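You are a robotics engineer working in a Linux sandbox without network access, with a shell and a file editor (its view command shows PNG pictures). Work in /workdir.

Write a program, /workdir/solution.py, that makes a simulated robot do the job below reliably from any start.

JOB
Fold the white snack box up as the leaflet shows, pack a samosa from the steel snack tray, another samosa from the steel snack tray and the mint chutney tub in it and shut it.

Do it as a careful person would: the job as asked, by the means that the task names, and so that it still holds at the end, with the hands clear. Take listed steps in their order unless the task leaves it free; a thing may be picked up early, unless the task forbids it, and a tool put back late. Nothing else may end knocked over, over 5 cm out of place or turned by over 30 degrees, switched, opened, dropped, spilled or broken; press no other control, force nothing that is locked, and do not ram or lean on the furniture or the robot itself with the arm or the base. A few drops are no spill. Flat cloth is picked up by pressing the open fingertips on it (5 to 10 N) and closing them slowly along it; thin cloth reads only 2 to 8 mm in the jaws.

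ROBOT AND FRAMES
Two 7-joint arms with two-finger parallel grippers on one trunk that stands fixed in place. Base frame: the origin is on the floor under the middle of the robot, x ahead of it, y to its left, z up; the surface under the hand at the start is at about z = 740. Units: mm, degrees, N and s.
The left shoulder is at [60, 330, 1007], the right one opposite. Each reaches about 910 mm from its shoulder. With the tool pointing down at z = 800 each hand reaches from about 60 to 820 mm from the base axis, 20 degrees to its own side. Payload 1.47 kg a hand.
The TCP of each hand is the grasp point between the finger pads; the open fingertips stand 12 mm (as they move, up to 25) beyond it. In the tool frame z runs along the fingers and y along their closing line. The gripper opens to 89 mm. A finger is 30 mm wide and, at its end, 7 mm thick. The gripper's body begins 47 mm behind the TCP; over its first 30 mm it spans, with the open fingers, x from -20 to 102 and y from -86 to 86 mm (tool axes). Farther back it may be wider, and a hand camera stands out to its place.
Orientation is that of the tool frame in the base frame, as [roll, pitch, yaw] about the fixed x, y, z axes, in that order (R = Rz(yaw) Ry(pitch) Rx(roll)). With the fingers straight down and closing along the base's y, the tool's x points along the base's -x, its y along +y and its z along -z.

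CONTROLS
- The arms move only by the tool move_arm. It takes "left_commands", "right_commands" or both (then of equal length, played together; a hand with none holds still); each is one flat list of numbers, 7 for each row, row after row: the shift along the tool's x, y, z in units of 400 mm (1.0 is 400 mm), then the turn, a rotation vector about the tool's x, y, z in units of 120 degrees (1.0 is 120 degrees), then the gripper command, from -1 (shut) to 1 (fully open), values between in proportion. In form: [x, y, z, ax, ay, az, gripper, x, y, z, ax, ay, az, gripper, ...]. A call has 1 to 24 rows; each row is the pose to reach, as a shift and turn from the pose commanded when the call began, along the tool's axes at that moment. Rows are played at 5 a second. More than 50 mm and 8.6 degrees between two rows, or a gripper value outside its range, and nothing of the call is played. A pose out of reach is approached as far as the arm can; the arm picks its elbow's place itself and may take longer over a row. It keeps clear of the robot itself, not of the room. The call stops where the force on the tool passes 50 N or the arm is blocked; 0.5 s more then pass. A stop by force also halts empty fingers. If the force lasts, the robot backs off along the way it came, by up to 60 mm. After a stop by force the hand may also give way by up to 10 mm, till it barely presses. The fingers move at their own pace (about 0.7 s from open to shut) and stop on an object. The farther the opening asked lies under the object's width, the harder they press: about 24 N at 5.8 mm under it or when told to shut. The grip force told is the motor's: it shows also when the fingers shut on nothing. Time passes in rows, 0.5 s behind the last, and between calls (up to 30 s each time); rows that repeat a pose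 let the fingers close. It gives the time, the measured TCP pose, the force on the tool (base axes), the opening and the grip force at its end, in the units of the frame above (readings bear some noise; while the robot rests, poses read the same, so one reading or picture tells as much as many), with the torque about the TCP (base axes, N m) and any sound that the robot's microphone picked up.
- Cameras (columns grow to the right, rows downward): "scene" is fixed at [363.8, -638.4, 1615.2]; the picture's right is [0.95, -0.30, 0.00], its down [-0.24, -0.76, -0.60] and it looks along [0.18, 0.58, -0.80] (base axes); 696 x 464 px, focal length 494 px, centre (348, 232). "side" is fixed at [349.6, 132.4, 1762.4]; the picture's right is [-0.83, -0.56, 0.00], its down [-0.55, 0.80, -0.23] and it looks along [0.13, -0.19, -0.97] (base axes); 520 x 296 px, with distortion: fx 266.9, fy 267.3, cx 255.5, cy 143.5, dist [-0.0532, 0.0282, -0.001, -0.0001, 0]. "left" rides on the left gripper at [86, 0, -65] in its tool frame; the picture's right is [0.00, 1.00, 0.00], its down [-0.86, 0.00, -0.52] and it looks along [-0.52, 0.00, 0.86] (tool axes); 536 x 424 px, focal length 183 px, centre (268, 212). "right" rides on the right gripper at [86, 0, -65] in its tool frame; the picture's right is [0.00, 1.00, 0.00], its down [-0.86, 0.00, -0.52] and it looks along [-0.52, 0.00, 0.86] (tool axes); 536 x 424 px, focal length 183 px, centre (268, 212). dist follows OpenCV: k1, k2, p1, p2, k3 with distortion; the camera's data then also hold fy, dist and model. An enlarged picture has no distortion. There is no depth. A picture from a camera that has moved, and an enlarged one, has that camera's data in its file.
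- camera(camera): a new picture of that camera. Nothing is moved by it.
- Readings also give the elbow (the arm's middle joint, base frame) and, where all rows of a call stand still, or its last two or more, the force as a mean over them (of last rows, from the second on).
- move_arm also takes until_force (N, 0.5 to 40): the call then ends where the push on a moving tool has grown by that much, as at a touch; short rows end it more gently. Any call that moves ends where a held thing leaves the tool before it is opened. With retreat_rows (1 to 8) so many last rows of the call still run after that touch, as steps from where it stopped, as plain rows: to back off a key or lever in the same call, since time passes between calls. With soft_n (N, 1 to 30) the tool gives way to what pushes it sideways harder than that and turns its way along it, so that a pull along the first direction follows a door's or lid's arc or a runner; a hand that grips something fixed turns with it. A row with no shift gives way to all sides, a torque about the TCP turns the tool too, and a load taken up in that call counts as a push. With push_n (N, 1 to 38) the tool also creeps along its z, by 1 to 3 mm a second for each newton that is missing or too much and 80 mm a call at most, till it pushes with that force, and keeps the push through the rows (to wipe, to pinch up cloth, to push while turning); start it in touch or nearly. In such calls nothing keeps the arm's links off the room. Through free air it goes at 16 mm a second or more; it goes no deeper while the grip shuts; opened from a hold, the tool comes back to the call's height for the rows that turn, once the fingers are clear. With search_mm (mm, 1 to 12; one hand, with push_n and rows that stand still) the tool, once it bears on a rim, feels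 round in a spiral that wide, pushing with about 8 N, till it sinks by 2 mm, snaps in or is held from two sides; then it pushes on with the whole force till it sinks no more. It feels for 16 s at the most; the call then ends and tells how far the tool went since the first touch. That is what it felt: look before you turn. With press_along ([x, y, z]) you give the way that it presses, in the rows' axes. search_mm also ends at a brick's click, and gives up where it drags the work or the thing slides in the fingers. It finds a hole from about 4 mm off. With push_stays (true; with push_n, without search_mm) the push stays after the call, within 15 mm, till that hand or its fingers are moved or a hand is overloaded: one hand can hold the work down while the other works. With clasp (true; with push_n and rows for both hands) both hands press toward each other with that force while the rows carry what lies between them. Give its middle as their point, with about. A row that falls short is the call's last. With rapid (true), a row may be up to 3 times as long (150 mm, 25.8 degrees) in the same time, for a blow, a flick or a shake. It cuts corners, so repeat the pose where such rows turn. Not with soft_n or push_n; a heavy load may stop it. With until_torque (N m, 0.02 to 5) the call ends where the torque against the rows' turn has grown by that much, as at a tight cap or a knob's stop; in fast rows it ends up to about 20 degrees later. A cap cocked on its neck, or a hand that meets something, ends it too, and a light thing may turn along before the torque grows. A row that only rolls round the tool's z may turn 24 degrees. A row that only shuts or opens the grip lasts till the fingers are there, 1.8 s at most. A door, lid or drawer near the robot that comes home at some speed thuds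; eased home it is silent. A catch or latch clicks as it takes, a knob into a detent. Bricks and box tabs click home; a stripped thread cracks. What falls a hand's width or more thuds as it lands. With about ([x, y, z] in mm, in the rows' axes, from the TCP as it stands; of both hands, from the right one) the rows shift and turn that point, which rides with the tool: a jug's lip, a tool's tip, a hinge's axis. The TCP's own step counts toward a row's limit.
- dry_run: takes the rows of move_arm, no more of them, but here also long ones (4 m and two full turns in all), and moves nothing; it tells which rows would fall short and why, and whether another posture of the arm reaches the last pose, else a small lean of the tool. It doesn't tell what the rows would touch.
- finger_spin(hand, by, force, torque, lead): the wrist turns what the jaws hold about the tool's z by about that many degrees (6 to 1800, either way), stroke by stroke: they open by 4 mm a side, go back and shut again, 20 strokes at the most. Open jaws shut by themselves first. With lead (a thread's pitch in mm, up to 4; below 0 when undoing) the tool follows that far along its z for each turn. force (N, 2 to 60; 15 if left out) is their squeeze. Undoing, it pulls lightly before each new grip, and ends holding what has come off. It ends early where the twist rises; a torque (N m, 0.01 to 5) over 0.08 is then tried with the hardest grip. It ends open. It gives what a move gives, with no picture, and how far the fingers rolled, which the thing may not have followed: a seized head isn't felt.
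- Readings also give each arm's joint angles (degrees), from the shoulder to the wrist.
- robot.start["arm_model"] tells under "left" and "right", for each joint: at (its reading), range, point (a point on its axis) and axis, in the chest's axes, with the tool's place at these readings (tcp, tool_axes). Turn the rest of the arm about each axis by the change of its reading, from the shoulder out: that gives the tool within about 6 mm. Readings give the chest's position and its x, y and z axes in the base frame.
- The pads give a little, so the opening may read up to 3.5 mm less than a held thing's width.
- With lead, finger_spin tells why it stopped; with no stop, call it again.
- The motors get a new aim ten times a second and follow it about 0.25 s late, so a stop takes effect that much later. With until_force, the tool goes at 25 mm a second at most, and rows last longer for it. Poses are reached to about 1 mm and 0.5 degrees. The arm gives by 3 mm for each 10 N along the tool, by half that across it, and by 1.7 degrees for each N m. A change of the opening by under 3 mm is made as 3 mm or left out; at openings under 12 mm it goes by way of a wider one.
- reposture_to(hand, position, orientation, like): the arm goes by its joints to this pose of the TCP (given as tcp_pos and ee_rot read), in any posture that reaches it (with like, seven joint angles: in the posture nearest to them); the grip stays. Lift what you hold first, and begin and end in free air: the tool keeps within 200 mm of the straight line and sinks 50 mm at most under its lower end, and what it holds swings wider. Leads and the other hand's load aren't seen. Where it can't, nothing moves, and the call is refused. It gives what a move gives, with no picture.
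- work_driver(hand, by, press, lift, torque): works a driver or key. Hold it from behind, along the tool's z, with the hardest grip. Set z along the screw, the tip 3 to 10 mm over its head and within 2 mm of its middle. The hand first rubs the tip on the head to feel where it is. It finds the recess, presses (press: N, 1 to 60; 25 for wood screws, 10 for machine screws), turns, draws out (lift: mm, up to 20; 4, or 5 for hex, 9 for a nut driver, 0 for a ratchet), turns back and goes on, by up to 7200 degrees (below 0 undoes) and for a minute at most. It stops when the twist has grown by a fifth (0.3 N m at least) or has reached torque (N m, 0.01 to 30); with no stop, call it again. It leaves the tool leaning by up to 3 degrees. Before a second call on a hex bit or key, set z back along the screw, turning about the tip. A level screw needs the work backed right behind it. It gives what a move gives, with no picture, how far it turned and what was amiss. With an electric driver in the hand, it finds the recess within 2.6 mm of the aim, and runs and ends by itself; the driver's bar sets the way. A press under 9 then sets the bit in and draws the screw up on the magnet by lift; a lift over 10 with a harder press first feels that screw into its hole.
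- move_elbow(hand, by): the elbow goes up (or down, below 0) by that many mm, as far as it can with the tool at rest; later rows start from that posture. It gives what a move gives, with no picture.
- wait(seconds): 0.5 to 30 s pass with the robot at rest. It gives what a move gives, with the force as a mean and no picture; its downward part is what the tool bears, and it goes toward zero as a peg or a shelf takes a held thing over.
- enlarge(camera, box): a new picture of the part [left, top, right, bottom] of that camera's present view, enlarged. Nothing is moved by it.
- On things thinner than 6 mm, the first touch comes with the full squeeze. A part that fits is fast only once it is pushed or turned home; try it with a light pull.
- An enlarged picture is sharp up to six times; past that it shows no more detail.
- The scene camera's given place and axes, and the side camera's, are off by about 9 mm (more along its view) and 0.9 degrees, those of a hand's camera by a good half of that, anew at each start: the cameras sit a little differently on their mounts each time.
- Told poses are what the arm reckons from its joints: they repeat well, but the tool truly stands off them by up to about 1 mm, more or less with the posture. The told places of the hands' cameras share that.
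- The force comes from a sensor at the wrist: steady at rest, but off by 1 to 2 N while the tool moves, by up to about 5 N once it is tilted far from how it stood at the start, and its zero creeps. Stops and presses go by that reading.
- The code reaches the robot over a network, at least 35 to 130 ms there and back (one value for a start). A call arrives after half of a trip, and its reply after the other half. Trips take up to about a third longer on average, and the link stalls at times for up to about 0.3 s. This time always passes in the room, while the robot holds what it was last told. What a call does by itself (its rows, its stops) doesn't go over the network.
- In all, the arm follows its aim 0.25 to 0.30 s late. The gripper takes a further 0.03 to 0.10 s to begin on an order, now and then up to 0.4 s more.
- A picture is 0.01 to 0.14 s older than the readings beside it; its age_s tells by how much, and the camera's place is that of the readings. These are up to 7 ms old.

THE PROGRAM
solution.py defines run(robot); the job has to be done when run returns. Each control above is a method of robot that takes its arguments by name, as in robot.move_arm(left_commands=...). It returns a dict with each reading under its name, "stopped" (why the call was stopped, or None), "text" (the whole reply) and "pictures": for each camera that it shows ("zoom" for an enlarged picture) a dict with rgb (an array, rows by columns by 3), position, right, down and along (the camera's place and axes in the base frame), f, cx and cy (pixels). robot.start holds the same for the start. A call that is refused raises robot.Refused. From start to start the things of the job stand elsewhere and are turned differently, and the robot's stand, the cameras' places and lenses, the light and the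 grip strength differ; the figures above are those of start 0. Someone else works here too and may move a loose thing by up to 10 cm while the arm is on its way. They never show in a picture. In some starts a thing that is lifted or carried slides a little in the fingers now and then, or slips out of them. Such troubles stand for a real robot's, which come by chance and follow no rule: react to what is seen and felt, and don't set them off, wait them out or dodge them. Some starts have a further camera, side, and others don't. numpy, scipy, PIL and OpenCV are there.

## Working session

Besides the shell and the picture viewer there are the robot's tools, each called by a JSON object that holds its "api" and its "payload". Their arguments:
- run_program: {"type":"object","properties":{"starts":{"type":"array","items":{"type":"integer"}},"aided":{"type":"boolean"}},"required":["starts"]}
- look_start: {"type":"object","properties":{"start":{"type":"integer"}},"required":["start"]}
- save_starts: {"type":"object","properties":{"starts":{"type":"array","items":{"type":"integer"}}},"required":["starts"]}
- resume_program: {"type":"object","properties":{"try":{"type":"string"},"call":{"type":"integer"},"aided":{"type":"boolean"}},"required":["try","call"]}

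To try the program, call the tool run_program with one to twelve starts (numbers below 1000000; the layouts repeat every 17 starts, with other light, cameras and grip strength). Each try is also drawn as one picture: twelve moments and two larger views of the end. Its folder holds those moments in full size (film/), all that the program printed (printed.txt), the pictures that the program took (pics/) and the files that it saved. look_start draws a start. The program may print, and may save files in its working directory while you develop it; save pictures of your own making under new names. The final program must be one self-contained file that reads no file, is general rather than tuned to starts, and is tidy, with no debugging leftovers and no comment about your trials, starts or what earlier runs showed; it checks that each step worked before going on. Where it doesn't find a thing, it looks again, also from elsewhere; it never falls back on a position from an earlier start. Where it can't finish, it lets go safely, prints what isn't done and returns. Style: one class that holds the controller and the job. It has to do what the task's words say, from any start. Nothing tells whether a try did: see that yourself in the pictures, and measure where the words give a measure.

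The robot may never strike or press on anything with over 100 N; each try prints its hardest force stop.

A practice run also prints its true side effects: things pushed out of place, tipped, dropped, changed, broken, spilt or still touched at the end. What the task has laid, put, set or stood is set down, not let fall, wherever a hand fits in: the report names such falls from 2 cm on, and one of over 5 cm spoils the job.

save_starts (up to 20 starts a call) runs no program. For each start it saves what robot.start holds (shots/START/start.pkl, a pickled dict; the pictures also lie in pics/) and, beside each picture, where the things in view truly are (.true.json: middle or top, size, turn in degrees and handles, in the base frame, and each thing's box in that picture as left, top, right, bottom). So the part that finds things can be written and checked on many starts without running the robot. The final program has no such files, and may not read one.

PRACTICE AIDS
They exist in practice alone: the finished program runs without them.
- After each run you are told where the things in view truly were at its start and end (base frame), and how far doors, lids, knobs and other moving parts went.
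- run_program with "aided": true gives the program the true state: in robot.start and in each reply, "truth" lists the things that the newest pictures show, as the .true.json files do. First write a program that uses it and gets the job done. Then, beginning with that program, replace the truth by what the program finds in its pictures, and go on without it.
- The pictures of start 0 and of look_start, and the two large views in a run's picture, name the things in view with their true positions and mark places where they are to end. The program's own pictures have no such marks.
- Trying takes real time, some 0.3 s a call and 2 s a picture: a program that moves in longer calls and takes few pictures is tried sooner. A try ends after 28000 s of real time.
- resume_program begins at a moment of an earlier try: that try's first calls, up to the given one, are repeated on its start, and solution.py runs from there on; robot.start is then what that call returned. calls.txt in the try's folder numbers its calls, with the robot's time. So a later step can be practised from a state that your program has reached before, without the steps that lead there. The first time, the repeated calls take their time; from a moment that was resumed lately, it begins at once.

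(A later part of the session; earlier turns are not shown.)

```bash
cd /workdir; cat src/p1.py src/p2.py
```

```text
"""Fold a snack box from its flat blank, pack two samosas and a chutney tub in it, and shut it.

Lengths are in mm, angles in degrees and forces in N. The box frame has its origin on the counter
under the middle of the floor, x toward the robot, y toward the lid and z up. Headings in that
frame count from x toward y.
"""
import re
from types import SimpleNamespace

import cv2
import numpy as np
from scipy import ndimage
from scipy.optimize import least_squares
from scipy.spatial.transform import Rotation

HANDS = ('left', 'right')
COUNTER = 740.0
UP = np.array([0.0, 0.0, 1.0])


def other_hand(hand):
    return HANDS[hand == 'left']


def vec(*values):
    return np.array(values, float)


def unit(v):
    return v / np.linalg.norm(v, axis=-1, keepdims=True)


def cos(angle):
    return np.cos(np.radians(angle))


def sin(angle):
    return np.sin(np.radians(angle))


def wrap(angle):
    return (angle + 180) % 360 - 180


def way(angle):
    """The level unit vector with this heading."""
    return vec(cos(angle), sin(angle), 0)


def heading(v):
    return np.degrees(np.arctan2(v[1], v[0]))


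def turn(axis, angle):
    return Rotation.from_rotvec(unit(np.asarray(axis, float)) * np.radians(angle)).as_matrix()


def tip_length(opening):
    """How far the fingertips stand beyond the TCP; they swing forward as they close."""
    return np.sqrt(55 ** 2 - (opening / 2 - 9) ** 2) - 30


ROUND = np.array([way(angle) for angle in range(0, 360, 6)])


def blank_panels():
    """The flat blank: name -> (parent, point on the crease, heading away from it, outline).

    The floor and the back wall both count from the counter, since either may lie on it while the other is tipped up.
    """
    def whole(*half):
        return list(half) + [(-x, y) for x, y in reversed(half)]

    panels = {
        'floor': (None, (0, 79.6), -90, whole((96, -79.6), (96, 79.6))),
        'front wall': ('floor', (0, -79.6), -90, whole((96, -79.6), (96, -135.8))),
        'wall top': ('front wall', (0, -135.8), -90, whole((94, -135.8), (94, -140.5))),
        'inner wall': ('wall top', (0, -140.5), -90, whole(
            (94, -140.5), (91, -193.8), (69, -193.8), (67, -196), (37, -196), (35, -193.8))),
        'back wall': (None, (0, 79.6), 90, whole((96, 79.6), (96, 135.6))),
        'lid': ('back wall', (0, 135.6), 90, whole((92.5, 135.6), (92.5, 287))),
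        'flap': ('lid', (0, 287), 90, whole((89, 287), (76.8, 336.8))),
    }
    ear = [(98, 77.2), (150.7, 77.2), (150.7, 116.3), (140.5, 136.3), (98, 136.3)]
    wing = [(92.5, 140), (100, 142), (112, 148.5), (123, 161), (135, 179), (141.8, 196), (141.8, 264.2), (92.5, 283.7)]
    for name, sx in (('near', 1), ('far', -1)):
        side = [(96, -77.2), (152, -77.2), (152, 77.2), (96, 77.2)]
        panels[f'{name} side'] = ('floor', (96 * sx, 0), 90 - 90 * sx, [(x * sx, y) for x, y in side])
        panels[f'{name} wing'] = ('lid', (92.5 * sx, 0), 90 - 90 * sx, [(x * sx, y) for x, y in wing])
        for end, sy in (('back', 1), ('front', -1)):
            panels[f'{name} {end} ear'] = (f'{name} side', (0, 77.2 * sy), 90 * sy, [(x * sx, y * sy) for x, y in ear])
    return panels


PANELS = blank_panels()
NAMES = list(PANELS)

# What the pictures are fitted to: the box's x, y and yaw, each crease's angle, each camera's mounting error,
# and how far each arm stands off the place that it reckons.
POSE = slice(0, 3)
CREASE = {name: 3 + i for i, name in enumerate(NAMES)}
FRONT = [CREASE['front wall'], CREASE['wall top'], CREASE['inner wall']]
LID = [CREASE['back wall'], CREASE['lid']]
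TIP = [CREASE['floor'], CREASE['back wall']]
MOUNT = {'left': slice(-16, -10), 'right': slice(-10, -4)}
OFFSET = {'left': [-4, -3], 'right': [-2, -1]}
STATE_SIZE = 3 + len(NAMES) + 16


def panel_chart():
    """A map of the flat blank, two cells a mm, that holds each panel's number (-1 off the card)."""
    chart = np.full((1200, 1200), -1, np.int16)
    for i, name in enumerate(NAMES):
        cells = (np.array(PANELS[name][3]) + (300, 230)) * 2
        cv2.fillPoly(chart, [np.round(cells * 8).astype(np.int32)], i, shift=3)
    return chart


CHART = panel_chart()


def panel_at(points):
    cells = np.clip(np.round((points[..., :2] + (300, 230)) * 2), 0, 1199).astype(int)
    return CHART[cells[..., 1], cells[..., 0]]


def edge_samples():
    """Points along every panel's outline, with the outward normal, and whether the card is cut there or which crease it is."""
    rows = []
    for i, name in enumerate(NAMES):
        outline = np.array(PANELS[name][3], float)
        sense = np.sign(cv2.contourArea(outline.astype(np.float32), oriented=True))
        for a, b in zip(outline, np.roll(outline, -1, axis=0)):
            count = int(np.linalg.norm(b - a) / 6)
            dx, dy = unit(b - a) * sense
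            rows += [(i, *(a + (b - a) * (k + 0.5) / count), 1, dy, -dx, 0) for k in range(count)]
    rows = np.array(rows)
    panel, point, normal = rows[:, 0].astype(int), rows[:, 1:4], rows[:, 4:7]
    neighbour = panel_at(point + 0.9 * normal)
    crease = CREASE['floor'] + np.maximum(panel, neighbour)
    return SimpleNamespace(panel=panel, point=point, normal=normal, cut=neighbour < 0, crease=crease)


EDGES = edge_samples()


def folded(state):
    """Each panel's rotation and shift from the flat blank to the box frame."""
    rotations, shifts = {None: np.eye(3)}, {None: np.zeros(3)}
    for name, (parent, point, away, _) in PANELS.items():
        pivot, fold = vec(*point, 1), turn(way(away - 90), state[CREASE[name]])
        rotations[name] = rotations[parent] @ fold
        shifts[name] = shifts[parent] + rotations[parent] @ (pivot - fold @ pivot)
    return np.array([rotations[name] for name in NAMES]), np.array([shifts[name] for name in NAMES])


def pixels(image, uv):
    """The image's values at these (column, row) places, interpolated."""
    flat = uv.reshape(-1, 2).astype(np.float32)
    padded = np.resize(flat, (len(flat) // 512 + 1, 512, 2))
    values = cv2.remap(image, padded, None, cv2.INTER_LINEAR, borderMode=cv2.BORDER_REPLICATE)
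    return values.reshape(-1, *image.shape[2:])[:len(flat)].reshape(uv.shape[:-1] + image.shape[2:])


def signed_distance(mask):
    return ndimage.distance_transform_edt(mask) - ndimage.distance_transform_edt(~mask)


MAP_CELL = 4
MAP = np.dstack(np.meshgrid(np.arange(100, 1000, MAP_CELL), np.arange(-800, 700, MAP_CELL), COUNTER, indexing='ij'))


def stage_needs():
    """What each stage of the job asks of the place where the box lies, in the box frame.

    hold: which hand pins the card, at what y, with what force and lean.
    front, lid: where that hand's wrist goes, as (x, y, the camera's heading).
    clear: circles (x, y, radius) that the fingers need free. firm: the same, where they bear on the counter.
    raises: the panels that no longer lie on the counter after it.
    """
    on_floor, on_lid = (0, -55, -90), (0, 73, -90)
    ears = [(x, y) for x in (-125, 125) for y in (60, 160)]
    stages = {
        'sides': dict(
            hold=('front', -70, 24, 0), front=[on_floor], lid=[(167, 5, 180), (110, 5, 180), (-135, 35, 180)],
            clear=[(-174, 10, 24), (174, 10, 24)], firm=[(157, 5, 10)], raises=('side', ' ear')),
        'back ears': dict(
            hold=('front', -70, 24, 0), front=[on_floor], lid=[(x, y, 90) for x, y in ears],
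            clear=[(-125, 150, 28), (125, 150, 28)]),
        'front ears': dict(
            hold=('lid', 70, 24, 0), front=[(x, -y, -90) for x, y in ears], lid=[(0, 55, 90)],
            clear=[(-125, -150, 28), (125, -150, 28)]),
        'front wall': dict(
            hold=('lid', 70, 24, 0), front=[(0, -210, -90), (0, -50, -90), (0, -30, 180), (170, -77, 180)], lid=[(0, 55, 90)],
            clear=[(0, -218, 26)], firm=[(0, -199, 12)], raises=('front wall', 'wall top', 'inner wall')),
        'back wall': dict(front=[(0, -77, 180), (0, -195, 180)], lid=[(0, 437, 90), (0, 210, 90)], clear=[(0, 365, 26)]),
        'flap': dict(
            hold=('front', 152, 30, 20), front=[on_lid], lid=[(0, 352, 90), (0, 255, 90)],
            clear=[(0, 360, 26)], firm=[(0, 342, 12)], raises=('flap',)),
        'far wing': dict(
            hold=('front', 152, 30, 20), front=[on_lid], lid=[(-130, 250, 180)], clear=[(-164, 250, 24)], raises=('far wing',)),
        'near wing': dict(
            hold=('front', 152, 30, 20), front=[on_lid], lid=[(157, 250, 180), (100, 250, 180)],
            clear=[(164, 250, 24)], firm=[(147, 250, 10)], raises=('near wing',)),
        'packing': dict(front=[(-46, 14, 180), (46, 14, 180)]),
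        'lid': dict(front=[(0, -170, -90), (0, -100, -90)], lid=[(0, 440, 90), (0, 10, 90)], clear=[(0, 330, 30), (0, 425, 35)]),
    }
    needs, lying = {}, list(NAMES)
    for stage, given in stages.items():
        corners = np.concatenate([PANELS[name][3] for name in lying])
        along = EDGES.point[EDGES.cut & np.isin(EDGES.panel, [NAMES.index(name) for name in lying])][::5, :2]
        card = np.unique(np.round(np.concatenate([corners, along]) / 6) * 6, axis=0)
        needs[stage] = SimpleNamespace(
            hold=given.get('hold'), card=np.column_stack([card, np.full(len(card), 4)]),
            **{key: np.array(given.get(key, []), float).reshape(-1, 3) for key in ('front', 'lid', 'clear', 'firm')})
        lying = [name for name in lying if not name.endswith(given.get('raises', ()))]
    return needs


NEEDS = stage_needs()

# Panels that are pried off the counter and bent past their angle, since card springs back: the place on the crease,
# how far along it the blade moves on, the panel's length, how far it is first bent, and the angles it may rest at.
FOLDS = {
    'near side': ((96, 5), 45, 56, 159, (86, 92)),
    'far side': ((-96, 5), 45, 56, 157.5, (86, 92)),
    'flap': ((0, 287), 0, 49.8, 146, (80, 89)),
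    'far wing': ((-92.5, 250), 0, 49.3, 164, (92, 99)),
    'near wing': ((92.5, 250), 0, 49.3, 164, (92, 99)),
}
SLOTS = (('samosa', (46, 14)), ('samosa', (-46, 14)), ('chutney tub', (0, -24)))


class Trouble(Exception):
    """A step could not be done."""


class Packer:
    """The controller of both arms and the job."""

    def __init__(self, robot):
        self.robot = robot
        self.reading = robot.start
        chest = np.array(robot.start['chest position'], float)
        self.shoulder = {hand: chest + robot.start['arm_model'][hand]['point'][0] for hand in HANDS}
        self.aim = {hand: (*self.measured(hand), 89) for hand in HANDS}
        self.rest_force = {hand: np.zeros(3) for hand in HANDS}
        self.clicks = 0
        self.arms_met = False
        self.state = np.zeros(STATE_SIZE)
        self.handedness = 1
        self.hands = {}
        self.tint = {}
        self.to_edge = self.to_things = self.to_tray = self.tray = self.supply = None
        self.holding = self.carrying = None

    # ------------------------------------------------------------------ readings and moves

    def note(self, reply):
        if 'left_tcp_pos' in reply:
            self.reading = reply
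        self.clicks += sum(line.count('click') for line in reply['text'].splitlines() if line.startswith('heard'))
        self.arms_met |= 'meet the other arm' in reply['text']
        return reply

    def measured(self, hand):
        return (np.array(self.reading[f'{hand}_tcp_pos'], float),
                Rotation.from_euler('xyz', self.reading[f'{hand}_ee_rot'], degrees=True).as_matrix())

    def sync(self, hand):
        self.aim[hand] = (*self.measured(hand), self.aim[hand][2])

    def tare(self, hand):
        self.rest_force[hand] = np.array(self.reading[f'{hand}_force'], float)

    def felt(self, hand):
        """The force on the tool since it was last tared, in base axes."""
        return self.reading[f'{hand}_force'] - self.rest_force[hand]

    def wait(self, seconds):
        self.note(self.robot.wait(seconds=seconds))

    def rows(self, paths, step):
        """Cut paths of (position, rotation, opening) into rows; a None keeps what was there before."""
        rows, last = {hand: [] for hand in paths}, {hand: self.aim[hand] for hand in paths}
        for i in range(max(map(len, paths.values()))):
            legs = {}
            for hand, path in paths.items():
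                goal = [old if new is None else new for old, new in zip(last[hand], path[min(i, len(path) - 1)])]
                legs[hand] = (last[hand], goal, Rotation.from_matrix(last[hand][1].T @ goal[1]).as_rotvec(degrees=True))
                last[hand] = goal
            need = max(max(np.linalg.norm(b[0] - a[0]) / step, np.linalg.norm(spin) / 8.4) for a, b, spin in legs.values())
            count = max(1, int(np.ceil(need - 1e-6)))
            for hand, (a, b, spin) in legs.items():
                for f in np.arange(1, count + 1) / count:
                    rotation = a[1] @ Rotation.from_rotvec(spin * f, degrees=True).as_matrix()
                    rows[hand].append((a[0] + (b[0] - a[0]) * f, rotation, a[2] + (b[2] - a[2]) * f))
        return rows

    def encode(self, hand, rows):
        origin, axes, _ = self.aim[hand]
        numbers = []
        for position, rotation, opening in rows:
            spin = Rotation.from_matrix(axes.T @ rotation).as_rotvec(degrees=True)
            numbers += [*((position - origin) @ axes / 400), *(spin / 120), np.clip(opening / 44.5 - 1, -1, 1)]
        return [float(n) for n in numbers]

    def play(self, paths, step=45, **options):
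        """Move the hands along their paths, by at most step mm a row. Gives why they stopped early, or None."""
        rows, resumes = self.rows(paths, step), 12
        while total := len(next(iter(rows.values()))):
            count = int(np.ceil(total / np.ceil(total / 24)))
            commands = {f'{hand}_commands': self.encode(hand, rows[hand][:count]) for hand in rows}
            reply = self.note(self.robot.move_arm(**commands, **options))
            stopped = reply['stopped']
            for hand in rows:
                self.aim[hand] = rows[hand][count - 1]
                miss = np.linalg.norm(self.measured(hand)[0] - self.aim[hand][0])
                short = 'short' in reply['text'] and miss > 6 and not stopped
                if stopped or short or 'push_n' in options:
                    self.sync(hand)
                if short and 'push_n' not in options:
                    raise Trouble(f'the {hand} arm fell short of its pose')
            if stopped and 'left the tool' in stopped and not self.carrying and resumes:
                played = min(int(re.search(r'\d+', stopped).group()), total - 1)
                rows, resumes = self.rows({hand: rest[played:] for hand, rest in rows.items()}, step), resumes - 1
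                continue
            if stopped and ('left the tool' in stopped or 'until_force' in options):
                return stopped
            if stopped:
                raise Trouble(stopped)
            rows = {hand: rest[count:] for hand, rest in rows.items()}
        return None

    def move(self, hand, path, step=45, **options):
        return self.play({hand: path}, step, **options)

    def press(self, hand, force, direction=-UP, rows=6, opening=None, **options):
        """Bear on something with this force."""
        along = [float(v) for v in direction @ self.aim[hand][1]]
        return self.move(hand, [(None, None, opening)] * rows, push_n=force, press_along=along, **options)

    def settle(self, hand, path):
        """Move into free air and rest there. A press leaves the robot's own aim deeper than the tool, so take it afresh."""
        self.move(hand, path + [(None, None, None)])
        goal = self.aim[hand]
        self.sync(hand)
        if np.linalg.norm(self.aim[hand][0] - goal[0]) > 3:
            self.move(hand, [goal])

    def within_reach(self, hand, position, fingers=-UP, least=0):
        """The nearest place at the same height that the arm reaches, with the fingers pointing this way."""
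        wrist = position - 247 * fingers - self.shoulder[hand]
        out = wrist * (1, 1, 0)
        return position - out + unit(out) * np.clip(np.linalg.norm(out), least, 66 + np.sqrt(644 ** 2 - wrist[2] ** 2))

    def way_up(self, hand, height):
        """A path straight up to this height over the counter, that bends in where the arm is too short for that."""
        (x, y, z), axes, _ = self.aim[hand]
        levels = np.linspace(z, max(z, COUNTER + height), 3)[1:]
        return [(self.within_reach(hand, vec(x, y, level), axes[:, 2]), None, None) for level in levels]

    def rise(self, hand, height):
        self.settle(hand, self.way_up(hand, height))

    def twist(self, hand, position, rotation):
        """How far the wrist is turned from having its camera away from the shoulder, and the tool's tilt."""
        tilt = Rotation.align_vectors([rotation[:, 2]], [-UP])[0]
        return wrap(heading(tilt.inv().apply(rotation[:, 0])) - heading(position - self.shoulder[hand])), tilt.as_rotvec()

    def route(self, hand, goal, height):
        """A path up, across and gently down, on which the wrist turns the way that keeps it off its stop."""
        start = self.aim[hand]
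        a, b = (vec(*pose[0][:2], max(pose[0][2], COUNTER + height)) for pose in (start, goal))
        (twist_a, tilt_a), (twist_b, tilt_b) = self.twist(hand, *start[:2]), self.twist(hand, *goal[:2])
        path = self.way_up(hand, height)
        for f in (1 / 3, 2 / 3, 1):
            position = a + (b - a) * f
            level = self.tool_axes(heading(position - self.shoulder[hand]) + twist_a + (twist_b - twist_a) * f)
            axes = Rotation.from_rotvec(tilt_a + (tilt_b - tilt_a) * f).as_matrix() @ level
            path.append((self.within_reach(hand, position, axes[:, 2]), axes, start[2] + (goal[2] - start[2]) * f))
        return path + [(goal[0] + UP * gap, *goal[1:]) for gap in (30, 15, 6, 0) if gap == 0 or goal[0][2] + gap < b[2]]

    def travel(self, hand, goal, height=125):
        return self.move(hand, self.route(hand, goal, height))

    def reposture(self, hand, position, rotation, swivel=0):
        """Go to a pose in free air by the joints, with the elbow up over the line to the tool, or swivelled out."""
        sign = -1 if hand == 'left' else 1
        out = position - self.shoulder[hand]
        shoulder, elbow = (np.interp(np.hypot(*out[:2]), (300, 660), ends) for ends in ((-10, 50), (165, 75)))
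        twist = self.twist(hand, position, rotation)[0]
        like = vec(sign * heading(out), shoulder, 0, elbow, 0, 180 - shoulder - elbow, -sign * twist)
        like += swivel * vec(-0.85, 0, 1, 0, -0.9, 0, 0.55)
        self.note(self.robot.reposture_to(
            hand=hand, position=[float(v) for v in position], like=[float(v) for v in like],
            orientation=[float(v) for v in Rotation.from_matrix(rotation).as_euler('xyz', degrees=True)]))
        self.sync(hand)

    @staticmethod
    def tool_axes(camera_heading, nod=0):
        """Fingers down, the camera toward this heading (base frame); a nod leans the hand toward its camera."""
        x, z = way(camera_heading) * cos(nod) - UP * sin(nod), -UP * cos(nod) - way(camera_heading) * sin(nod)
        return np.column_stack([x, np.cross(z, x), z])

    # ------------------------------------------------------------------ poses about the box

    def place(self, x, y, z):
        origin, axes = self.frame()
        return origin + axes @ vec(x, y, z)

    def in_box(self, points):
        origin, axes = self.frame()
        return (points - origin) @ axes

    def direction(self, angle):
        return self.frame()[1] @ way(angle)

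    def between(self, at, camera, opening, nod=0):
        """The pose with the point midway between the fingertips at this place of the box frame."""
        axes = self.tool_axes(heading(self.direction(camera)), nod)
        return self.place(*at) - axes[:, 2] * tip_length(opening), axes, opening

    def pad(self, at, toward, camera, opening, lean=0):
        """The pose with the tip of one pad, the one toward this heading, at this place; a lean dips that pad."""
        side = self.direction(toward)
        axes = turn(np.cross(UP, side), lean) @ self.tool_axes(heading(self.direction(camera)))
        side = side * cos(lean) - UP * sin(lean)
        return self.place(*at) - side * opening / 2 - axes[:, 2] * tip_length(opening), axes, opening

    def blade(self, at, push, camera, lean=0, opening=16):
        """The pose with the leading corners of the fingertips' narrow sides at this place; it leans the way it pushes."""
        sign = np.sign(cos(camera - push))
        position, axes, _ = self.between(at, camera, opening, lean * sign)
        return position - axes[:, 0] * 15 * sign, axes, opening
```

```bash
cd /workdir; cat src/p5.py
```

```text
    # ------------------------------------------------------------------ making room

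    def laid(self, poses, points):
        """Where points of the box frame lie on the counter, for many poses (x, y, yaw) of the box."""
        x, y, c, s = points[:, 0] * self.handedness, points[:, 1], cos(poses[:, 2:]), sin(poses[:, 2:])
        return np.dstack([poses[:, :1] + c * x - s * y, poses[:, 1:2] + s * x + c * y])

    def room(self, field, poses, circles):
        """By how many mm these circles of the box frame stay within a map's free part, for many poses of the box."""
        return np.min(self.mapped(field, self.laid(poses, circles)) - circles[:, 2], axis=1, initial=np.inf)

    def reach(self, hand, poses, wrists):
        """By how many mm each pose of the box lets a hand's wrist go to these places (x, y, the camera's heading)."""
        spots, camera = self.laid(poses, wrists), poses[:, 2:] + 90 + (wrists[:, 2] - 90) * self.handedness
        out = spots - self.shoulder[hand][:2]
        distance, twist = np.linalg.norm(out, axis=2), wrap(camera - heading(out.T).T)
        to_other = np.linalg.norm(spots - self.shoulder[other_hand(hand)][:2], axis=2)
        return np.min([700 - distance, distance - 205, to_other - 235, 3 * (165 - abs(twist))], axis=(0, 2), initial=np.inf)

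    def elbow_room(self, poses):
        """By how many mm the wrist that pries up the near side clears the forearm of the hand that holds the floor."""
        holding, prying = self.laid(poses, vec([0, -55], [116, 5])).transpose(1, 0, 2)
        forearm = unit(self.shoulder[self.hands['front']][:2] - holding)
        along = np.sum((prying - holding) * forearm, axis=1, keepdims=True).clip(0)
        return np.linalg.norm(prying - holding - forearm * along, axis=1) - 110

    def margin(self, poses, stage):
        """By how many mm each pose of the box leaves a stage the room and the reach that it needs."""
        needs = NEEDS[stage]
        margins = [self.room(self.to_things, poses, needs.card), self.room(self.to_things, poses, needs.clear),
                   self.room(self.to_edge, poses, needs.card) + 35, self.room(self.to_edge, poses, needs.firm)]
        if stage == 'sides':
            margins.append(self.elbow_room(poses))
        return np.min(margins + [self.reach(hand, poses, getattr(needs, role)) for role, hand in self.hands.items()], axis=0)

    def better_pose(self, stage):
        """A pose of the box that suits this stage and more of the next ones than its present pose does, or None."""
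        here, ahead = self.state[POSE], list(NEEDS)[list(NEEDS).index(stage):]
        steps = np.arange(-168, 169, 8)
        moves = np.stack(np.meshgrid(steps, steps, np.arange(-48, 49, 4)), axis=-1).reshape(-1, 3)
        moves = moves[np.argsort(abs(moves).sum(axis=1))]
        if stage != next(iter(NEEDS)) and self.margin(here[None], stage)[0] >= 0:
            return None
        touching = min(self.room(self.to_things, here[None], NEEDS[stage].card)[0] - 3, 0)
        for part in (0.15, 0.3, 0.5, 0.75):
            moves = moves[self.room(self.to_things, here + moves * part, NEEDS[stage].card) >= touching]
        lasting = np.minimum.accumulate([self.margin(here + moves, name) for name in ahead])
        worth = 50 * (lasting >= 0) + 50 * (lasting >= 6) + np.clip(lasting, -40, 14)
        best = np.argmax(worth.sum(axis=0) + 9 * worth[0] - np.hypot(moves[:, 0], moves[:, 1]) / 8 - abs(moves[:, 2]) / 2)
        gained = np.sum(lasting[:, best] >= 0) > np.sum(lasting[:, 0] >= 0) or lasting[0, 0] < min(lasting[0, best] - 4, 0)
        return here + moves[best] if gained else None

    def poses_along(self, start, goal, pose_of):
        """The hand poses that pose_of() gives while the box is thought to go from one pose to another."""
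        known, poses = self.state[POSE].copy(), []
        for part in np.linspace(0, 1, 5):
            self.state[POSE] = start + (goal - start) * part
            poses.append(pose_of())
        self.state[POSE] = known
        return poses

    def side_grip(self, hand, poses):
        """How one open hand best bears on a flat side wall: so narrow a panel turns with the fingers."""
        def ease(grip):
            x, camera = grip
            return min(self.reach(hand, poses, vec([x, 0, camera])).min(),
                       self.room(self.to_edge, poses, vec([x, -45, 15], [x, 45, 15])).min(),
                       self.room(self.to_things, poses, vec([x + 86 * cos(camera), 0, 0])).min())

        x, camera = max(((x, camera) for x in (-124, 124) for camera in (0, 180)), key=ease)
        return {hand: ((x, 0, 2), camera, 89)}

    def drag(self, goal, alone=False):
        """Draw the open blank along under the fingertips of both hands, or of the lid's hand alone; it lags behind them."""
        here = self.state[POSE].copy()
        shift = (goal - here) * min(1, 130 / np.linalg.norm((goal - here) * (1, 1, 3)))
        ends = np.array([here - 0.15 * shift, here + 1.2 * shift])
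        grips = self.side_grip(self.hands['lid'], ends) if alone else {
            self.hands['front']: ((0, -130, 2), 180, 0), self.hands['lid']: ((0, 200, 2), 180, 0)}
        paths = {hand: self.poses_along(*ends, lambda: self.between(*grip)) for hand, grip in grips.items()}
        for hand, path in paths.items():
            self.travel(hand, (path[0][0] + 3 * UP, *path[0][1:]))
        force = 14 if alone else 9
        self.play({hand: [(None, None, None)] * 6 for hand in paths}, push_n=force)
        paths = {hand: [(vec(*p[:2], self.aim[hand][0][2]), r, w) for p, r, w in path] for hand, path in paths.items()}
        self.play(paths, 10, push_n=force)
        self.state[POSE] += shift
        for hand in paths:
            self.rise(hand, 125)

    def hold_tray(self, hand):
        """Hold the tray down by the long rim that is farther from the box."""
        middle, across, width = self.tray
        rims = [middle + way(across) * side * (width / 2 - 6) for side in (-1, 1)]
        rim = max(rims, key=lambda spot: np.linalg.norm(spot - self.place(0, 0, 0)))
        camera = min((across, across + 180), key=lambda angle: abs(wrap(angle - heading(rim - self.shoulder[hand]))))
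        self.travel(hand, (rim + 60 * UP, self.tool_axes(camera), 60))
        if not self.move(hand, [(rim + 22 * UP, None, None)], 4, until_force=4):
            raise Trouble("the tray's rim was not felt")
        self.press(hand, 14, push_stays=True)

    def clear_tray(self):
        """If the tray stands on the blank, draw the blank out from under it by the shortest way."""
        card, shifts = NEEDS['sides'].card, np.concatenate([ROUND * distance for distance in range(4, 160, 4)])
        for _ in range(4):
            if self.room(self.to_tray, self.state[None, POSE], card)[0] > -4:
                return
            goals = self.state[POSE] + shifts
            self.hold_tray(self.hands['front'])
            self.drag(goals[np.argmax(self.room(self.to_things, goals, card).clip(None, 12))], alone=True)
            self.rise(self.hands['front'], 125)
            self.inspect(self.hands['lid'], 70)
        raise Trouble('the blank would not come out from under the tray')

    def turn_round(self):
        """Turn a blank whose lid points at the tray, by the way that keeps it clear of things and well on the counter."""
        hand, wanted, card = self.hands['lid'], 90 + 90 * self.handedness, NEEDS['sides'].card[::2]
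        if abs(wrap(self.state[POSE][2] - wanted)) < 60:
            return
        axes = np.arange(200, 760, 20), -self.handedness * np.arange(-160, 760, 20), np.arange(0, 360, 7.5)
        grid = np.stack(np.meshgrid(*axes, indexing='ij'), axis=-1)
        poses = grid.reshape(-1, 3)
        room = np.min([self.room(self.to_things, poses, card), self.room(self.to_edge, poses, card) + 75,
                       220 - abs(np.linalg.norm(poses[:, :2] - self.shoulder[hand][:2], axis=1) - 470)], axis=0)
        toll = (1 + np.maximum(35 - room, 0) ** 2 / 50).reshape(grid.shape[:3])
        to_go, turned = np.full(toll.shape, np.inf), abs(wrap(grid[..., 2] - wanted)) < 20
        to_go[turned] = -np.min([self.margin(grid[turned], stage) for stage in NEEDS], axis=0).clip(None, 10)
        for _ in range(120):
            to_go = np.minimum(to_go, ndimage.minimum_filter(to_go, 3, mode=('nearest', 'nearest', 'wrap')) + toll)
        self.hover(self.hands['front'], self.supply + 200 * UP)
        for _ in range(24):
            self.inspect(hand, 70)
            shifts = grid - self.state[POSE]
            shifts[..., 2] = wrap(shifts[..., 2])
            distance = np.linalg.norm(shifts * (1, 1, 3), axis=-1)
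            start = node = np.unravel_index(np.argmin(distance), distance.shape)
            for _ in range(4):
                around = [tuple((node + np.array(step) - 1) % toll.shape) for step in np.ndindex(3, 3, 3)]
                node = min(around, key=lambda near: to_go[near] + 0.01 * np.sum(np.subtract(near, node) != 0))
            if turned[start] and distance[node] < 60:
                return
            self.drag(self.state[POSE] + shifts[node], alone=True)
        raise Trouble('the blank would not turn round')

    def pinch_front(self):
        """Hold the box by the middle of its locked front wall."""
        hand = self.hands['front']
        self.travel(hand, self.between((0, -77.3, 70), 180, 36))
        if self.move(hand, [self.between((0, -77.3, 36), 180, 36)], 5, until_force=4):
            raise Trouble('something is in the way of the hand that holds the box')
        self.holding = SimpleNamespace(hand=hand, hold=None, at=self.in_box(self.aim[hand][0]))
        self.move(hand, [(None, None, 0)] * 2)
        if self.reading[f'{hand}_grip_width'] < 2:
            raise Trouble('the front wall is not between the fingers')

    def pull(self, goal):
        """Slide the box along by its front wall."""
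        self.pinch_front()
        path = self.poses_along(self.state[POSE].copy(), goal, lambda: self.between((0, -77.3, 33), 180, 0))
        self.move(self.hands['front'], path[1:], 12)
        self.state[POSE] = goal
        self.release()

    def release(self):
        if self.holding:
            hand, self.holding = self.holding.hand, None
            if self.aim[hand][2] < 36:
                self.move(hand, [(None, None, 36)] * 2)
            self.rise(hand, 125)

    def set_upright(self):
        """Pinning the raised lid down has tipped the box up behind it; press it back onto the counter by its front wall."""
        hand = self.hands['front']
        self.park(other_hand(hand))
        for _ in range(3):
            tilt = self.angle('floor')
            path = [self.between((0, 79.6 - 157 * cos(a) + 57 * sin(a), 1 + 157 * sin(a) + 57 * cos(a)), -90, 16)
                    for a in np.linspace(tilt + 8, 0, 6)]
            self.travel(hand, path[0], 170)
            self.move(hand, path, 5, until_force=4)
            self.hover(hand, self.place(0, 0, 190), -90, 190)
            view, known, fits = self.photograph(hand), self.state, []
            for angles in ((0, tilt + 5), (tilt, 0)):
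                self.state = known.copy()
                self.state[TIP] = angles
                fits.append((self.locate(view), self.state))
                if fits[-1][0] > 0.8:
                    break
            self.state = max(fits, key=lambda fit: fit[0])[1]
            if self.angle('floor') == 0:
                return
        raise Trouble('the box would not stand on its floor again')

    def park(self, hand):
        y, camera = (-200, -90) if hand == self.hands['front'] else (340, 90)
        self.hover(hand, self.place(0, y, 190), camera, 150)

    def get_ready(self, stage):
        """Bring the box to where a stage can be done, and pin it down with the hand that the stage leaves free."""
        hold = NEEDS[stage].hold
        if self.holding and self.holding.hold == hold and self.margin(self.state[None, POSE], stage)[0] >= 0:
            return
        self.release()
        if self.angle('floor') > 0:
            self.set_upright()
        if stage == 'sides':
            self.clear_tray()
            self.turn_round()
        role, y, force, lean = hold or ('front', -70, 0, 0)
        hand = self.hands[role]
        for _ in range(6):
            self.park(other_hand(hand))
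            self.inspect(hand, y + (-30 if role == 'front' else 30))
            goal = self.better_pose(stage)
            if goal is None:
                break
            if self.angle('front wall') > 80:
                self.pull(goal)
            else:
                self.drag(goal)
        else:
            raise Trouble('the box would not slide to where there is room')
        if self.margin(self.state[None, POSE], stage)[0] < -12:
            raise Trouble('there is no room for this on the counter')
        if hold:
            side = -90 if role == 'front' else 90
            if self.arms_met:
                self.travel(hand, self.blade((0, y, 150), side, side, lean, 46))
                self.reposture(hand, *self.aim[hand][:2], swivel=35)
            self.travel(hand, self.blade((0, y, 62), side, side, lean, 46))
            if y > 80:
                self.state[TIP] = self.angle('back wall') - 5, 0
            if self.move(hand, [self.blade((0, y, 5), side, side, lean, 46)], 5, until_force=4):
                raise Trouble('something is in the way of the hand that holds the box')
            self.tare(hand)
            self.holding = SimpleNamespace(hand=hand, hold=hold, at=self.in_box(self.aim[hand][0]))
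            for part in (0.35, 1):
                self.press(hand, part * force, rows=8, push_stays=True, soft_n=1.5)
            if self.felt(hand)[2] < force / 2:
                raise Trouble('the box is not held down')
            if y > 80:
                self.inspect(self.hands['lid'], 262, 'floor')
```

```bash
cd /workdir; cat src/p6.py
```

```text
    # ------------------------------------------------------------------ folding

    def beside(self, crease, away, camera):
        """Poses of a blade that works on a panel: by its distance beyond the crease, its height, lean and shift along y."""
        def at(beyond, z, lean=0, shift=0, push=away + 180):
            return self.blade(vec(crease[0], crease[1] + shift, z) + beyond * way(away), push, camera, lean)
        return at

    def pry(self, hand, at, away, length, top):
        """Press against a flat panel's cut edge and swing it up by friction. Gives how far out of place the edge was met."""
        inward = -self.direction(away)
        self.travel(hand, at(length + 5, 4, 12))
        for _ in range(6):
            self.tare(hand)
            self.move(hand, [at(length + 5, -4, 12)], 1, until_force=2.5)
            self.press(hand, 5, inward, rows=7)
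            offset = self.measured(hand)[0] - at(length, 0, 12)[0]
            error, ground = -offset @ inward, offset[2]
            arc = [at(error + (length - 2) * cos(a), ground + (length - a / 22.5) * sin(a), 12) for a in range(0, top + 1, 5)]
            caught = abs(error) < 6
            for part, step in ((arc[:4], 1.2), (arc[4:], 2)):
                if caught:
                    self.move(hand, part, step)
                    caught = -self.felt(hand) @ inward > 1
            height = self.measured(hand)[0][2] - at(0, 0, 12)[0][2]
            if caught:
                self.move(hand, [at(length * cos(top) + 10, height, 12), at(length + 5, height - 5, 12)], 8)
                self.settle(hand, [at(length + 5, 10, 12)])
                return error - 0.8
            self.move(hand, [at(length + 9, height + 3, 12)], 8)
            self.settle(hand, [at(length + 7, 6, 12)])
            self.move(hand, [at(length + 5, 4, 12)])
        raise Trouble('a panel could not be pried off the counter')

    def fold(self, name):
        """Fold a side, a wing or the flap so that it rests at its angle."""
        crease, shift, length, top, (low, high) = FOLDS[name]
        hand, away, target = self.hands['lid'], PANELS[name][2], (low + high) / 2
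        at = self.beside(crease, away, 90 if name == 'flap' else 180)
        view_at = 100 if 'side' in name else 262
        changing = [name] + [other for other in NAMES if PANELS[other][0] == name]
        self.inspect(hand, view_at, *changing)
        bent = False
        for _ in range(6):
            rest = self.angle(name)
            if low <= rest <= high:
                return
            if rest > high:
                self.travel(hand, at(-28, length - 8, 0, shift, away))
                self.move(hand, [at((length - 4) * cos(target) - 1, length - 8, 0, shift, away)], 4)
                self.wait(1)
                self.move(hand, [at(-20, length - 8, 0, shift, away)], 8)
                low = FOLDS[name][4][0] - 2
            else:
                if rest < 60:
                    error = self.pry(hand, at, away, length, 30) if rest < 12 else 0
                    if rest >= 12:
                        self.travel(hand, at(length + 5, 10, 12))
                    self.move(hand, [at(length + 2, 2, 12, shift / 3)], 8)
                    arc = [(error + 0.5 + length * cos(a), length * sin(a) - 12, np.interp(a, (25, 60), (12, 4)))
                           for a in range(15, 61, 5)]
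                    self.move(hand, [at(*point, shift / 3) for point in arc], 3)
                else:
                    self.travel(hand, at(length * cos(rest) + 14, 0.64 * length, 4, shift))
                    top = min(top + (target - rest) * 1.3 * bent, 174)
                reach = 0.67 * length
                path = [at(beyond * length, z * length, 0, shift)
                        for beyond, z in ((0.25, 0.64), (0, 0.6), (-0.43, 0.52), (-0.6, 0.4))]
                deepest = at(-reach, 1 - (1 + reach * sin(top)) / cos(top), 0, shift)
                self.move(hand, path + [deepest], 7)
                self.wait(3)
                for _ in range(4):
                    held_off = self.measured(hand)[0][2] - deepest[0][2]
                    if held_off > 1:
                        self.move(hand, [(self.aim[hand][0] - UP * min(held_off / 2, 2.5), None, None)], 1)
                    self.wait(1.5)
                    if held_off <= 1:
                        break
                self.move(hand, path[:1:-1] + [at(-6, 0.62 * length, 0, shift), at(29, length + 10, 4, shift)], 15)
                bent = True
            self.state[[CREASE[other] for other in changing]] = [target] + [-28] * (len(changing) - 1)
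            self.inspect(hand, view_at, *changing)
        raise Trouble(f'the {name} would not stay at its angle')

    def turn_ear(self, side, end):
        """Turn an ear in, and squeeze it toward its side wall so that it stays there."""
        name, sx, sy = f'{side} {end} ear', 1 if side == 'near' else -1, 1 if end == 'back' else -1
        hand, gap = self.hands['lid' if end == 'back' else 'front'], 22.5

        def at(x, y, z, opening):
            return self.pad((sx * x, sy * y, z), 90 + 90 * sx, 90 * sy, opening)

        self.inspect(hand, 100 * sy, name)
        for attempt in range(4):
            rest = self.angle(name)
            if 86 <= rest <= 104:
                return
            if rest < 20:
                self.travel(hand, at(72, 124, 10, 60 + max(0, -rest - 25)), 100)
                self.move(hand, [at(38, 124, 10, 60), at(24, 120, 10, 60), at(12, 112, 10, 60)], 10)
                self.move(hand, [at(30, 135, 14, 60), at(35, 160, 20, 50), at(105, 158, 32, 30), at(100, 132, 32, 30)], 25)
            else:
                self.travel(hand, at(103, 145, 32, 30), 100)
                gap = max(gap - (90 - rest) * 1.4 * (attempt > 0 and rest > 70), 12)
            path = [at(106 - 36 * sin(a), 92 + 36 * cos(a), 32, 24 + a / 5) for a in range(30, 91, 15)]
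            self.move(hand, path + [at(68, 80, 32, 32), at(69, 62, 32, 28), at(97 - gap, 50, 32, gap)], 10)
            self.wait(4)
            self.move(hand, [at(68, 60, 32, 29), at(68, 80, 32, 29), at(68, 96, 40, 29), at(68, 100, 70, 29)], 15)
            self.state[CREASE[name]] = 90
            self.inspect(hand, 100 * sy, name)
        raise Trouble(f'the {name} would not stay turned in')

    @staticmethod
    def on_inner_wall(wall, hook, distance):
        """The y and z of a point on the inner wall's outer face, with the front wall raised and the rest hooked over."""
        def out(angle):
            return vec(-cos(angle), sin(angle))

        top = np.interp(hook, (0, 30, 90, 165), (0, 13, 14, 90))
        return vec(-79.6, 1) + 56.2 * out(wall) + 4.7 * out(wall + top) + distance * out(wall + hook) + out(wall + hook - 90)

    def raise_front(self, hand):
        """Pry up the inner wall, and push on it till the front wall has risen with it."""
        at = self.beside((0, -137.5), -90, -90)
        error = self.pry(hand, at, -90, 56, 60)

        def blade(y, z):
            return at(error - 137.5 - y, z)

        self.move(hand, [blade(-198, 8)], 8)
        self.move(hand, [blade(*(self.on_inner_wall(0, hook, 53) - (0.5, 14))) for hook in range(25, 76, 10)], 3)
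        keys = [(0, 75), (5, 90), (40, 92), (78, 92)]
        angles = np.concatenate([np.linspace(a, b, 5)[1:] for a, b in zip(keys, keys[1:])])
        self.move(hand, [blade(*self.on_inner_wall(wall, hook, 39)) for wall, hook in angles], 5)
        self.wait(3)
        self.move(hand, [blade(-75, 80), blade(-110, 85), blade(-150, 75)], 10)
        self.state[FRONT] = 42, 2, 46

    def roll_front(self, hand):
        """Roll the inner wall over the ears with one finger while the other backs the front wall, and pinch both together."""
        def pose(wall, hook):
            total = wall + hook
            y, z = self.on_inner_wall(wall, hook, 32) - vec(6, 1.5) * np.interp(total, (185, 200), (1, 0))
            lean = np.interp(total, (210, 260), (-20, 0))
            behind = -79.6 - 56.2 * cos(wall) - np.interp(total, (160, 195), (18, 1.5))
            return self.pad((0, y, z), 90, 180, 40 if total < 120 else max(0, (y - behind) / cos(lean)), lean)

        hooked = self.angle('wall top') + self.angle('inner wall')
        keys = [(44, 51), (60, 75), (75, 92), (85, 100), (90, 110), (90, 125), (90, 140), (90, 155), (90, 170)]
        keys = [(wall, max(hook, min(hooked, 170 - wall) * (hooked > 70))) for wall, hook in keys]
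        first = pose(*keys[0])
        self.travel(hand, (first[0] - 33 * (self.direction(90) * sin(sum(keys[0])) + UP * cos(sum(keys[0]))), *first[1:]), 100)
        self.move(hand, [first], 6)
        self.state[FRONT] = 52, 44, 70
        self.tare(hand)
        for a, b in zip(keys, keys[1:]):
            self.move(hand, [pose(*angles) for angles in np.linspace(a, b, 5)[1:]], 4)
            if np.linalg.norm(self.felt(hand)) > 25:
                raise Trouble('the inner wall has caught on something')
        self.move(hand, [self.between((0, -77, 24), 180, 0)] * 3, 3)

    def lock_front(self, hand):
        """Push the wall's top down with the crook of the fingers till both tabs click into the floor.

        The hand leans, so that the inner pad guides the wall; a pinch under little load draws tabs that miss over their slots.
        """
        def at(z):
            return self.swung(self.between((0, -78.5, z), 180, 12, -42), (0, -78.5, z + 40), UP, way(90), 7)

        self.move(hand, [self.between((0, -77, 24), 180, 12)] * 3 + [at(30)])
        self.move(hand, [at(23)], 3)
        for force, opening in ((8, 12), (18, 12), (28, 12), (8, 0), (30, 12), (5, 0), (34, 12), (3, 0), (38, 12)):
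            self.press(hand, force, opening=opening, push_stays=True)
            if self.clicks >= 2 and force > 20:
                break
        self.move(hand, [(self.aim[hand][0] + 10 * UP, None, 30)] * 3)
        self.rise(hand, 110)

    def fold_front(self):
        hand = self.hands['front']
        self.inspect(hand, -100)
        for _ in range(5):
            if self.angle('front wall') > 80:
                return
            if self.angle('front wall') < 20:
                self.raise_front(hand)
            else:
                self.clicks = 0
                self.roll_front(hand)
                self.lock_front(hand)
                if self.clicks >= 2:
                    self.state[FRONT] = 90, 89, 91
                    return
            pinned = self.state[POSE].copy()
            self.inspect(hand, -130, 'front wall', 'inner wall')
            self.state[POSE] = (self.state[POSE] + pinned) / 2
        raise Trouble('the front wall would not lock')

    def swung(self, pose, pivot, start, toward, angle):
        """A pose turned about a point of the box frame, in the sense from one of its directions toward another."""
        axes, centre = self.frame()[1], self.place(*pivot)
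        rotation = turn(np.cross(axes @ start, axes @ toward), angle)
        return centre + rotation @ (pose[0] - centre), rotation @ pose[1], pose[2]

    def behind_lid(self, angle, length=208):
        """The blade's pose for pushing the lid from behind; from 90 degrees on the back wall stands and the lid swings alone."""
        def out(angle):
            return vec(0, cos(angle), sin(angle))

        if angle < 60:
            point = vec(0, 79.6, 1) + length * out(angle) - 24 * out(60)
        else:
            beyond = length - np.interp(angle, (90, 180), (81, 87))
            point = vec(0, 79.6, 1) + 56 * out(min(angle, 90)) + beyond * out(angle) + out(angle - 90)
        return self.blade(np.maximum(point, (0, -np.inf, 18)), -90, 90, np.interp(angle, (168, 180), (-30, -10)))

    def raise_back(self):
        """Tilt the box by its front wall, so that the other hand gets behind the flat lid, and push the back wall upright."""
        hand, holder = self.hands['lid'], self.hands['front']
        self.pinch_front()
        self.inspect(hand, 262)
        grip, outside = self.aim[holder], self.blade((0, 352, 70), -90, 90, -10)
        self.travel(hand, outside, 190)
        tilt = max(24 - self.angle('back wall'), 0)
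        tilts = [self.swung(grip, (0, -80.6, 0), way(90), UP, angle) for angle in np.linspace(0, tilt, 5)]
        self.move(holder, tilts, 4)
        path = [self.behind_lid(angle, 257) for angle in np.linspace(25, 99, 16)]
        self.move(hand, path[:1], 12)
        self.move(holder, tilts[::-1], 3)
        self.move(hand, path, 12)
        self.wait(3)
        self.move(hand, path[::-1] + [outside], 20)
        self.state[CREASE['back wall']] = 32
        self.release()
        self.park(hand)
        self.inspect(holder, 20, 'back wall')
        if self.angle('back wall') < 20:
            raise Trouble('the back wall has not risen')

    def swing_lid(self):
        """Swing the lid over. The other hand keeps the box from sliding, then turns the flap in behind the front wall."""
        hand, guide = self.hands['lid'], self.hands['front']

        def in_front(y, z):
            return self.blade((0, y, z), 90, -90, -18, 40)

        self.travel(guide, in_front(-100, 75))
        if not self.still_there(guide) or self.move(guide, [in_front(-100, 40)], 5, until_force=4):
            raise Trouble('the box has moved')
        self.move(guide, [in_front(-81, 40)], 8)
        self.travel(hand, self.blade((0, 305, 18), -90, 90, -30), 190)
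        self.tare(hand)
        self.move(hand, [self.behind_lid(angle) for angle in range(10, 146, 5)], 16)
        self.move(guide, [in_front(-115, 42), in_front(-115, 84)], 20)
        self.state[LID] = 48, 42
        for angle, y, z in ((150, -115, 84), (158, -115, 84), (158, -65, 84), (162, -67.5, 74), (166, -69.5, 66)):
            self.play({hand: [self.behind_lid(angle)], guide: [in_front(y, z)]}, 5)
            if np.linalg.norm(self.felt(hand)) > 10:
                self.move(hand, [self.behind_lid(a) for a in range(angle, 9, -5)], 16)
                raise Trouble('the lid has caught on something')
        self.move(guide, [in_front(-85, 72), in_front(-170, 90)], 15)

    def shut(self):
        """Bring the lid down, press it home and see that it stays there."""
        hand, guide = self.hands['lid'], self.hands['front']
        self.swing_lid()
        for forces in ((5, 10, 18), (5, 12, 24)):
            self.move(hand, [self.behind_lid(angle) for angle in (172, 176, 180)], 8)
            for force in forces:
                self.press(hand, force, self.aim[hand][1][:, 2], push_stays=True)
            self.wait(5)
            self.move(hand, [self.behind_lid(angle) for angle in range(175, 135, -5)], 10)
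            self.park(hand)
            self.wait(8)
            self.hover(guide, self.place(0, -130, 190), -90)
            view = self.photograph(guide)
            self.state[LID] = 89, 91
            if not self.locate(view) or self.search_crease(view, 'lid') < 45 or self.state[LID].sum() < 160:
                break
            if self.state[LID].sum() > 175:
                return
            self.park(guide)
            self.travel(hand, self.behind_lid(150), 150)
        self.state[LID] = 48, 42
        raise Trouble('the lid has sprung open')
```

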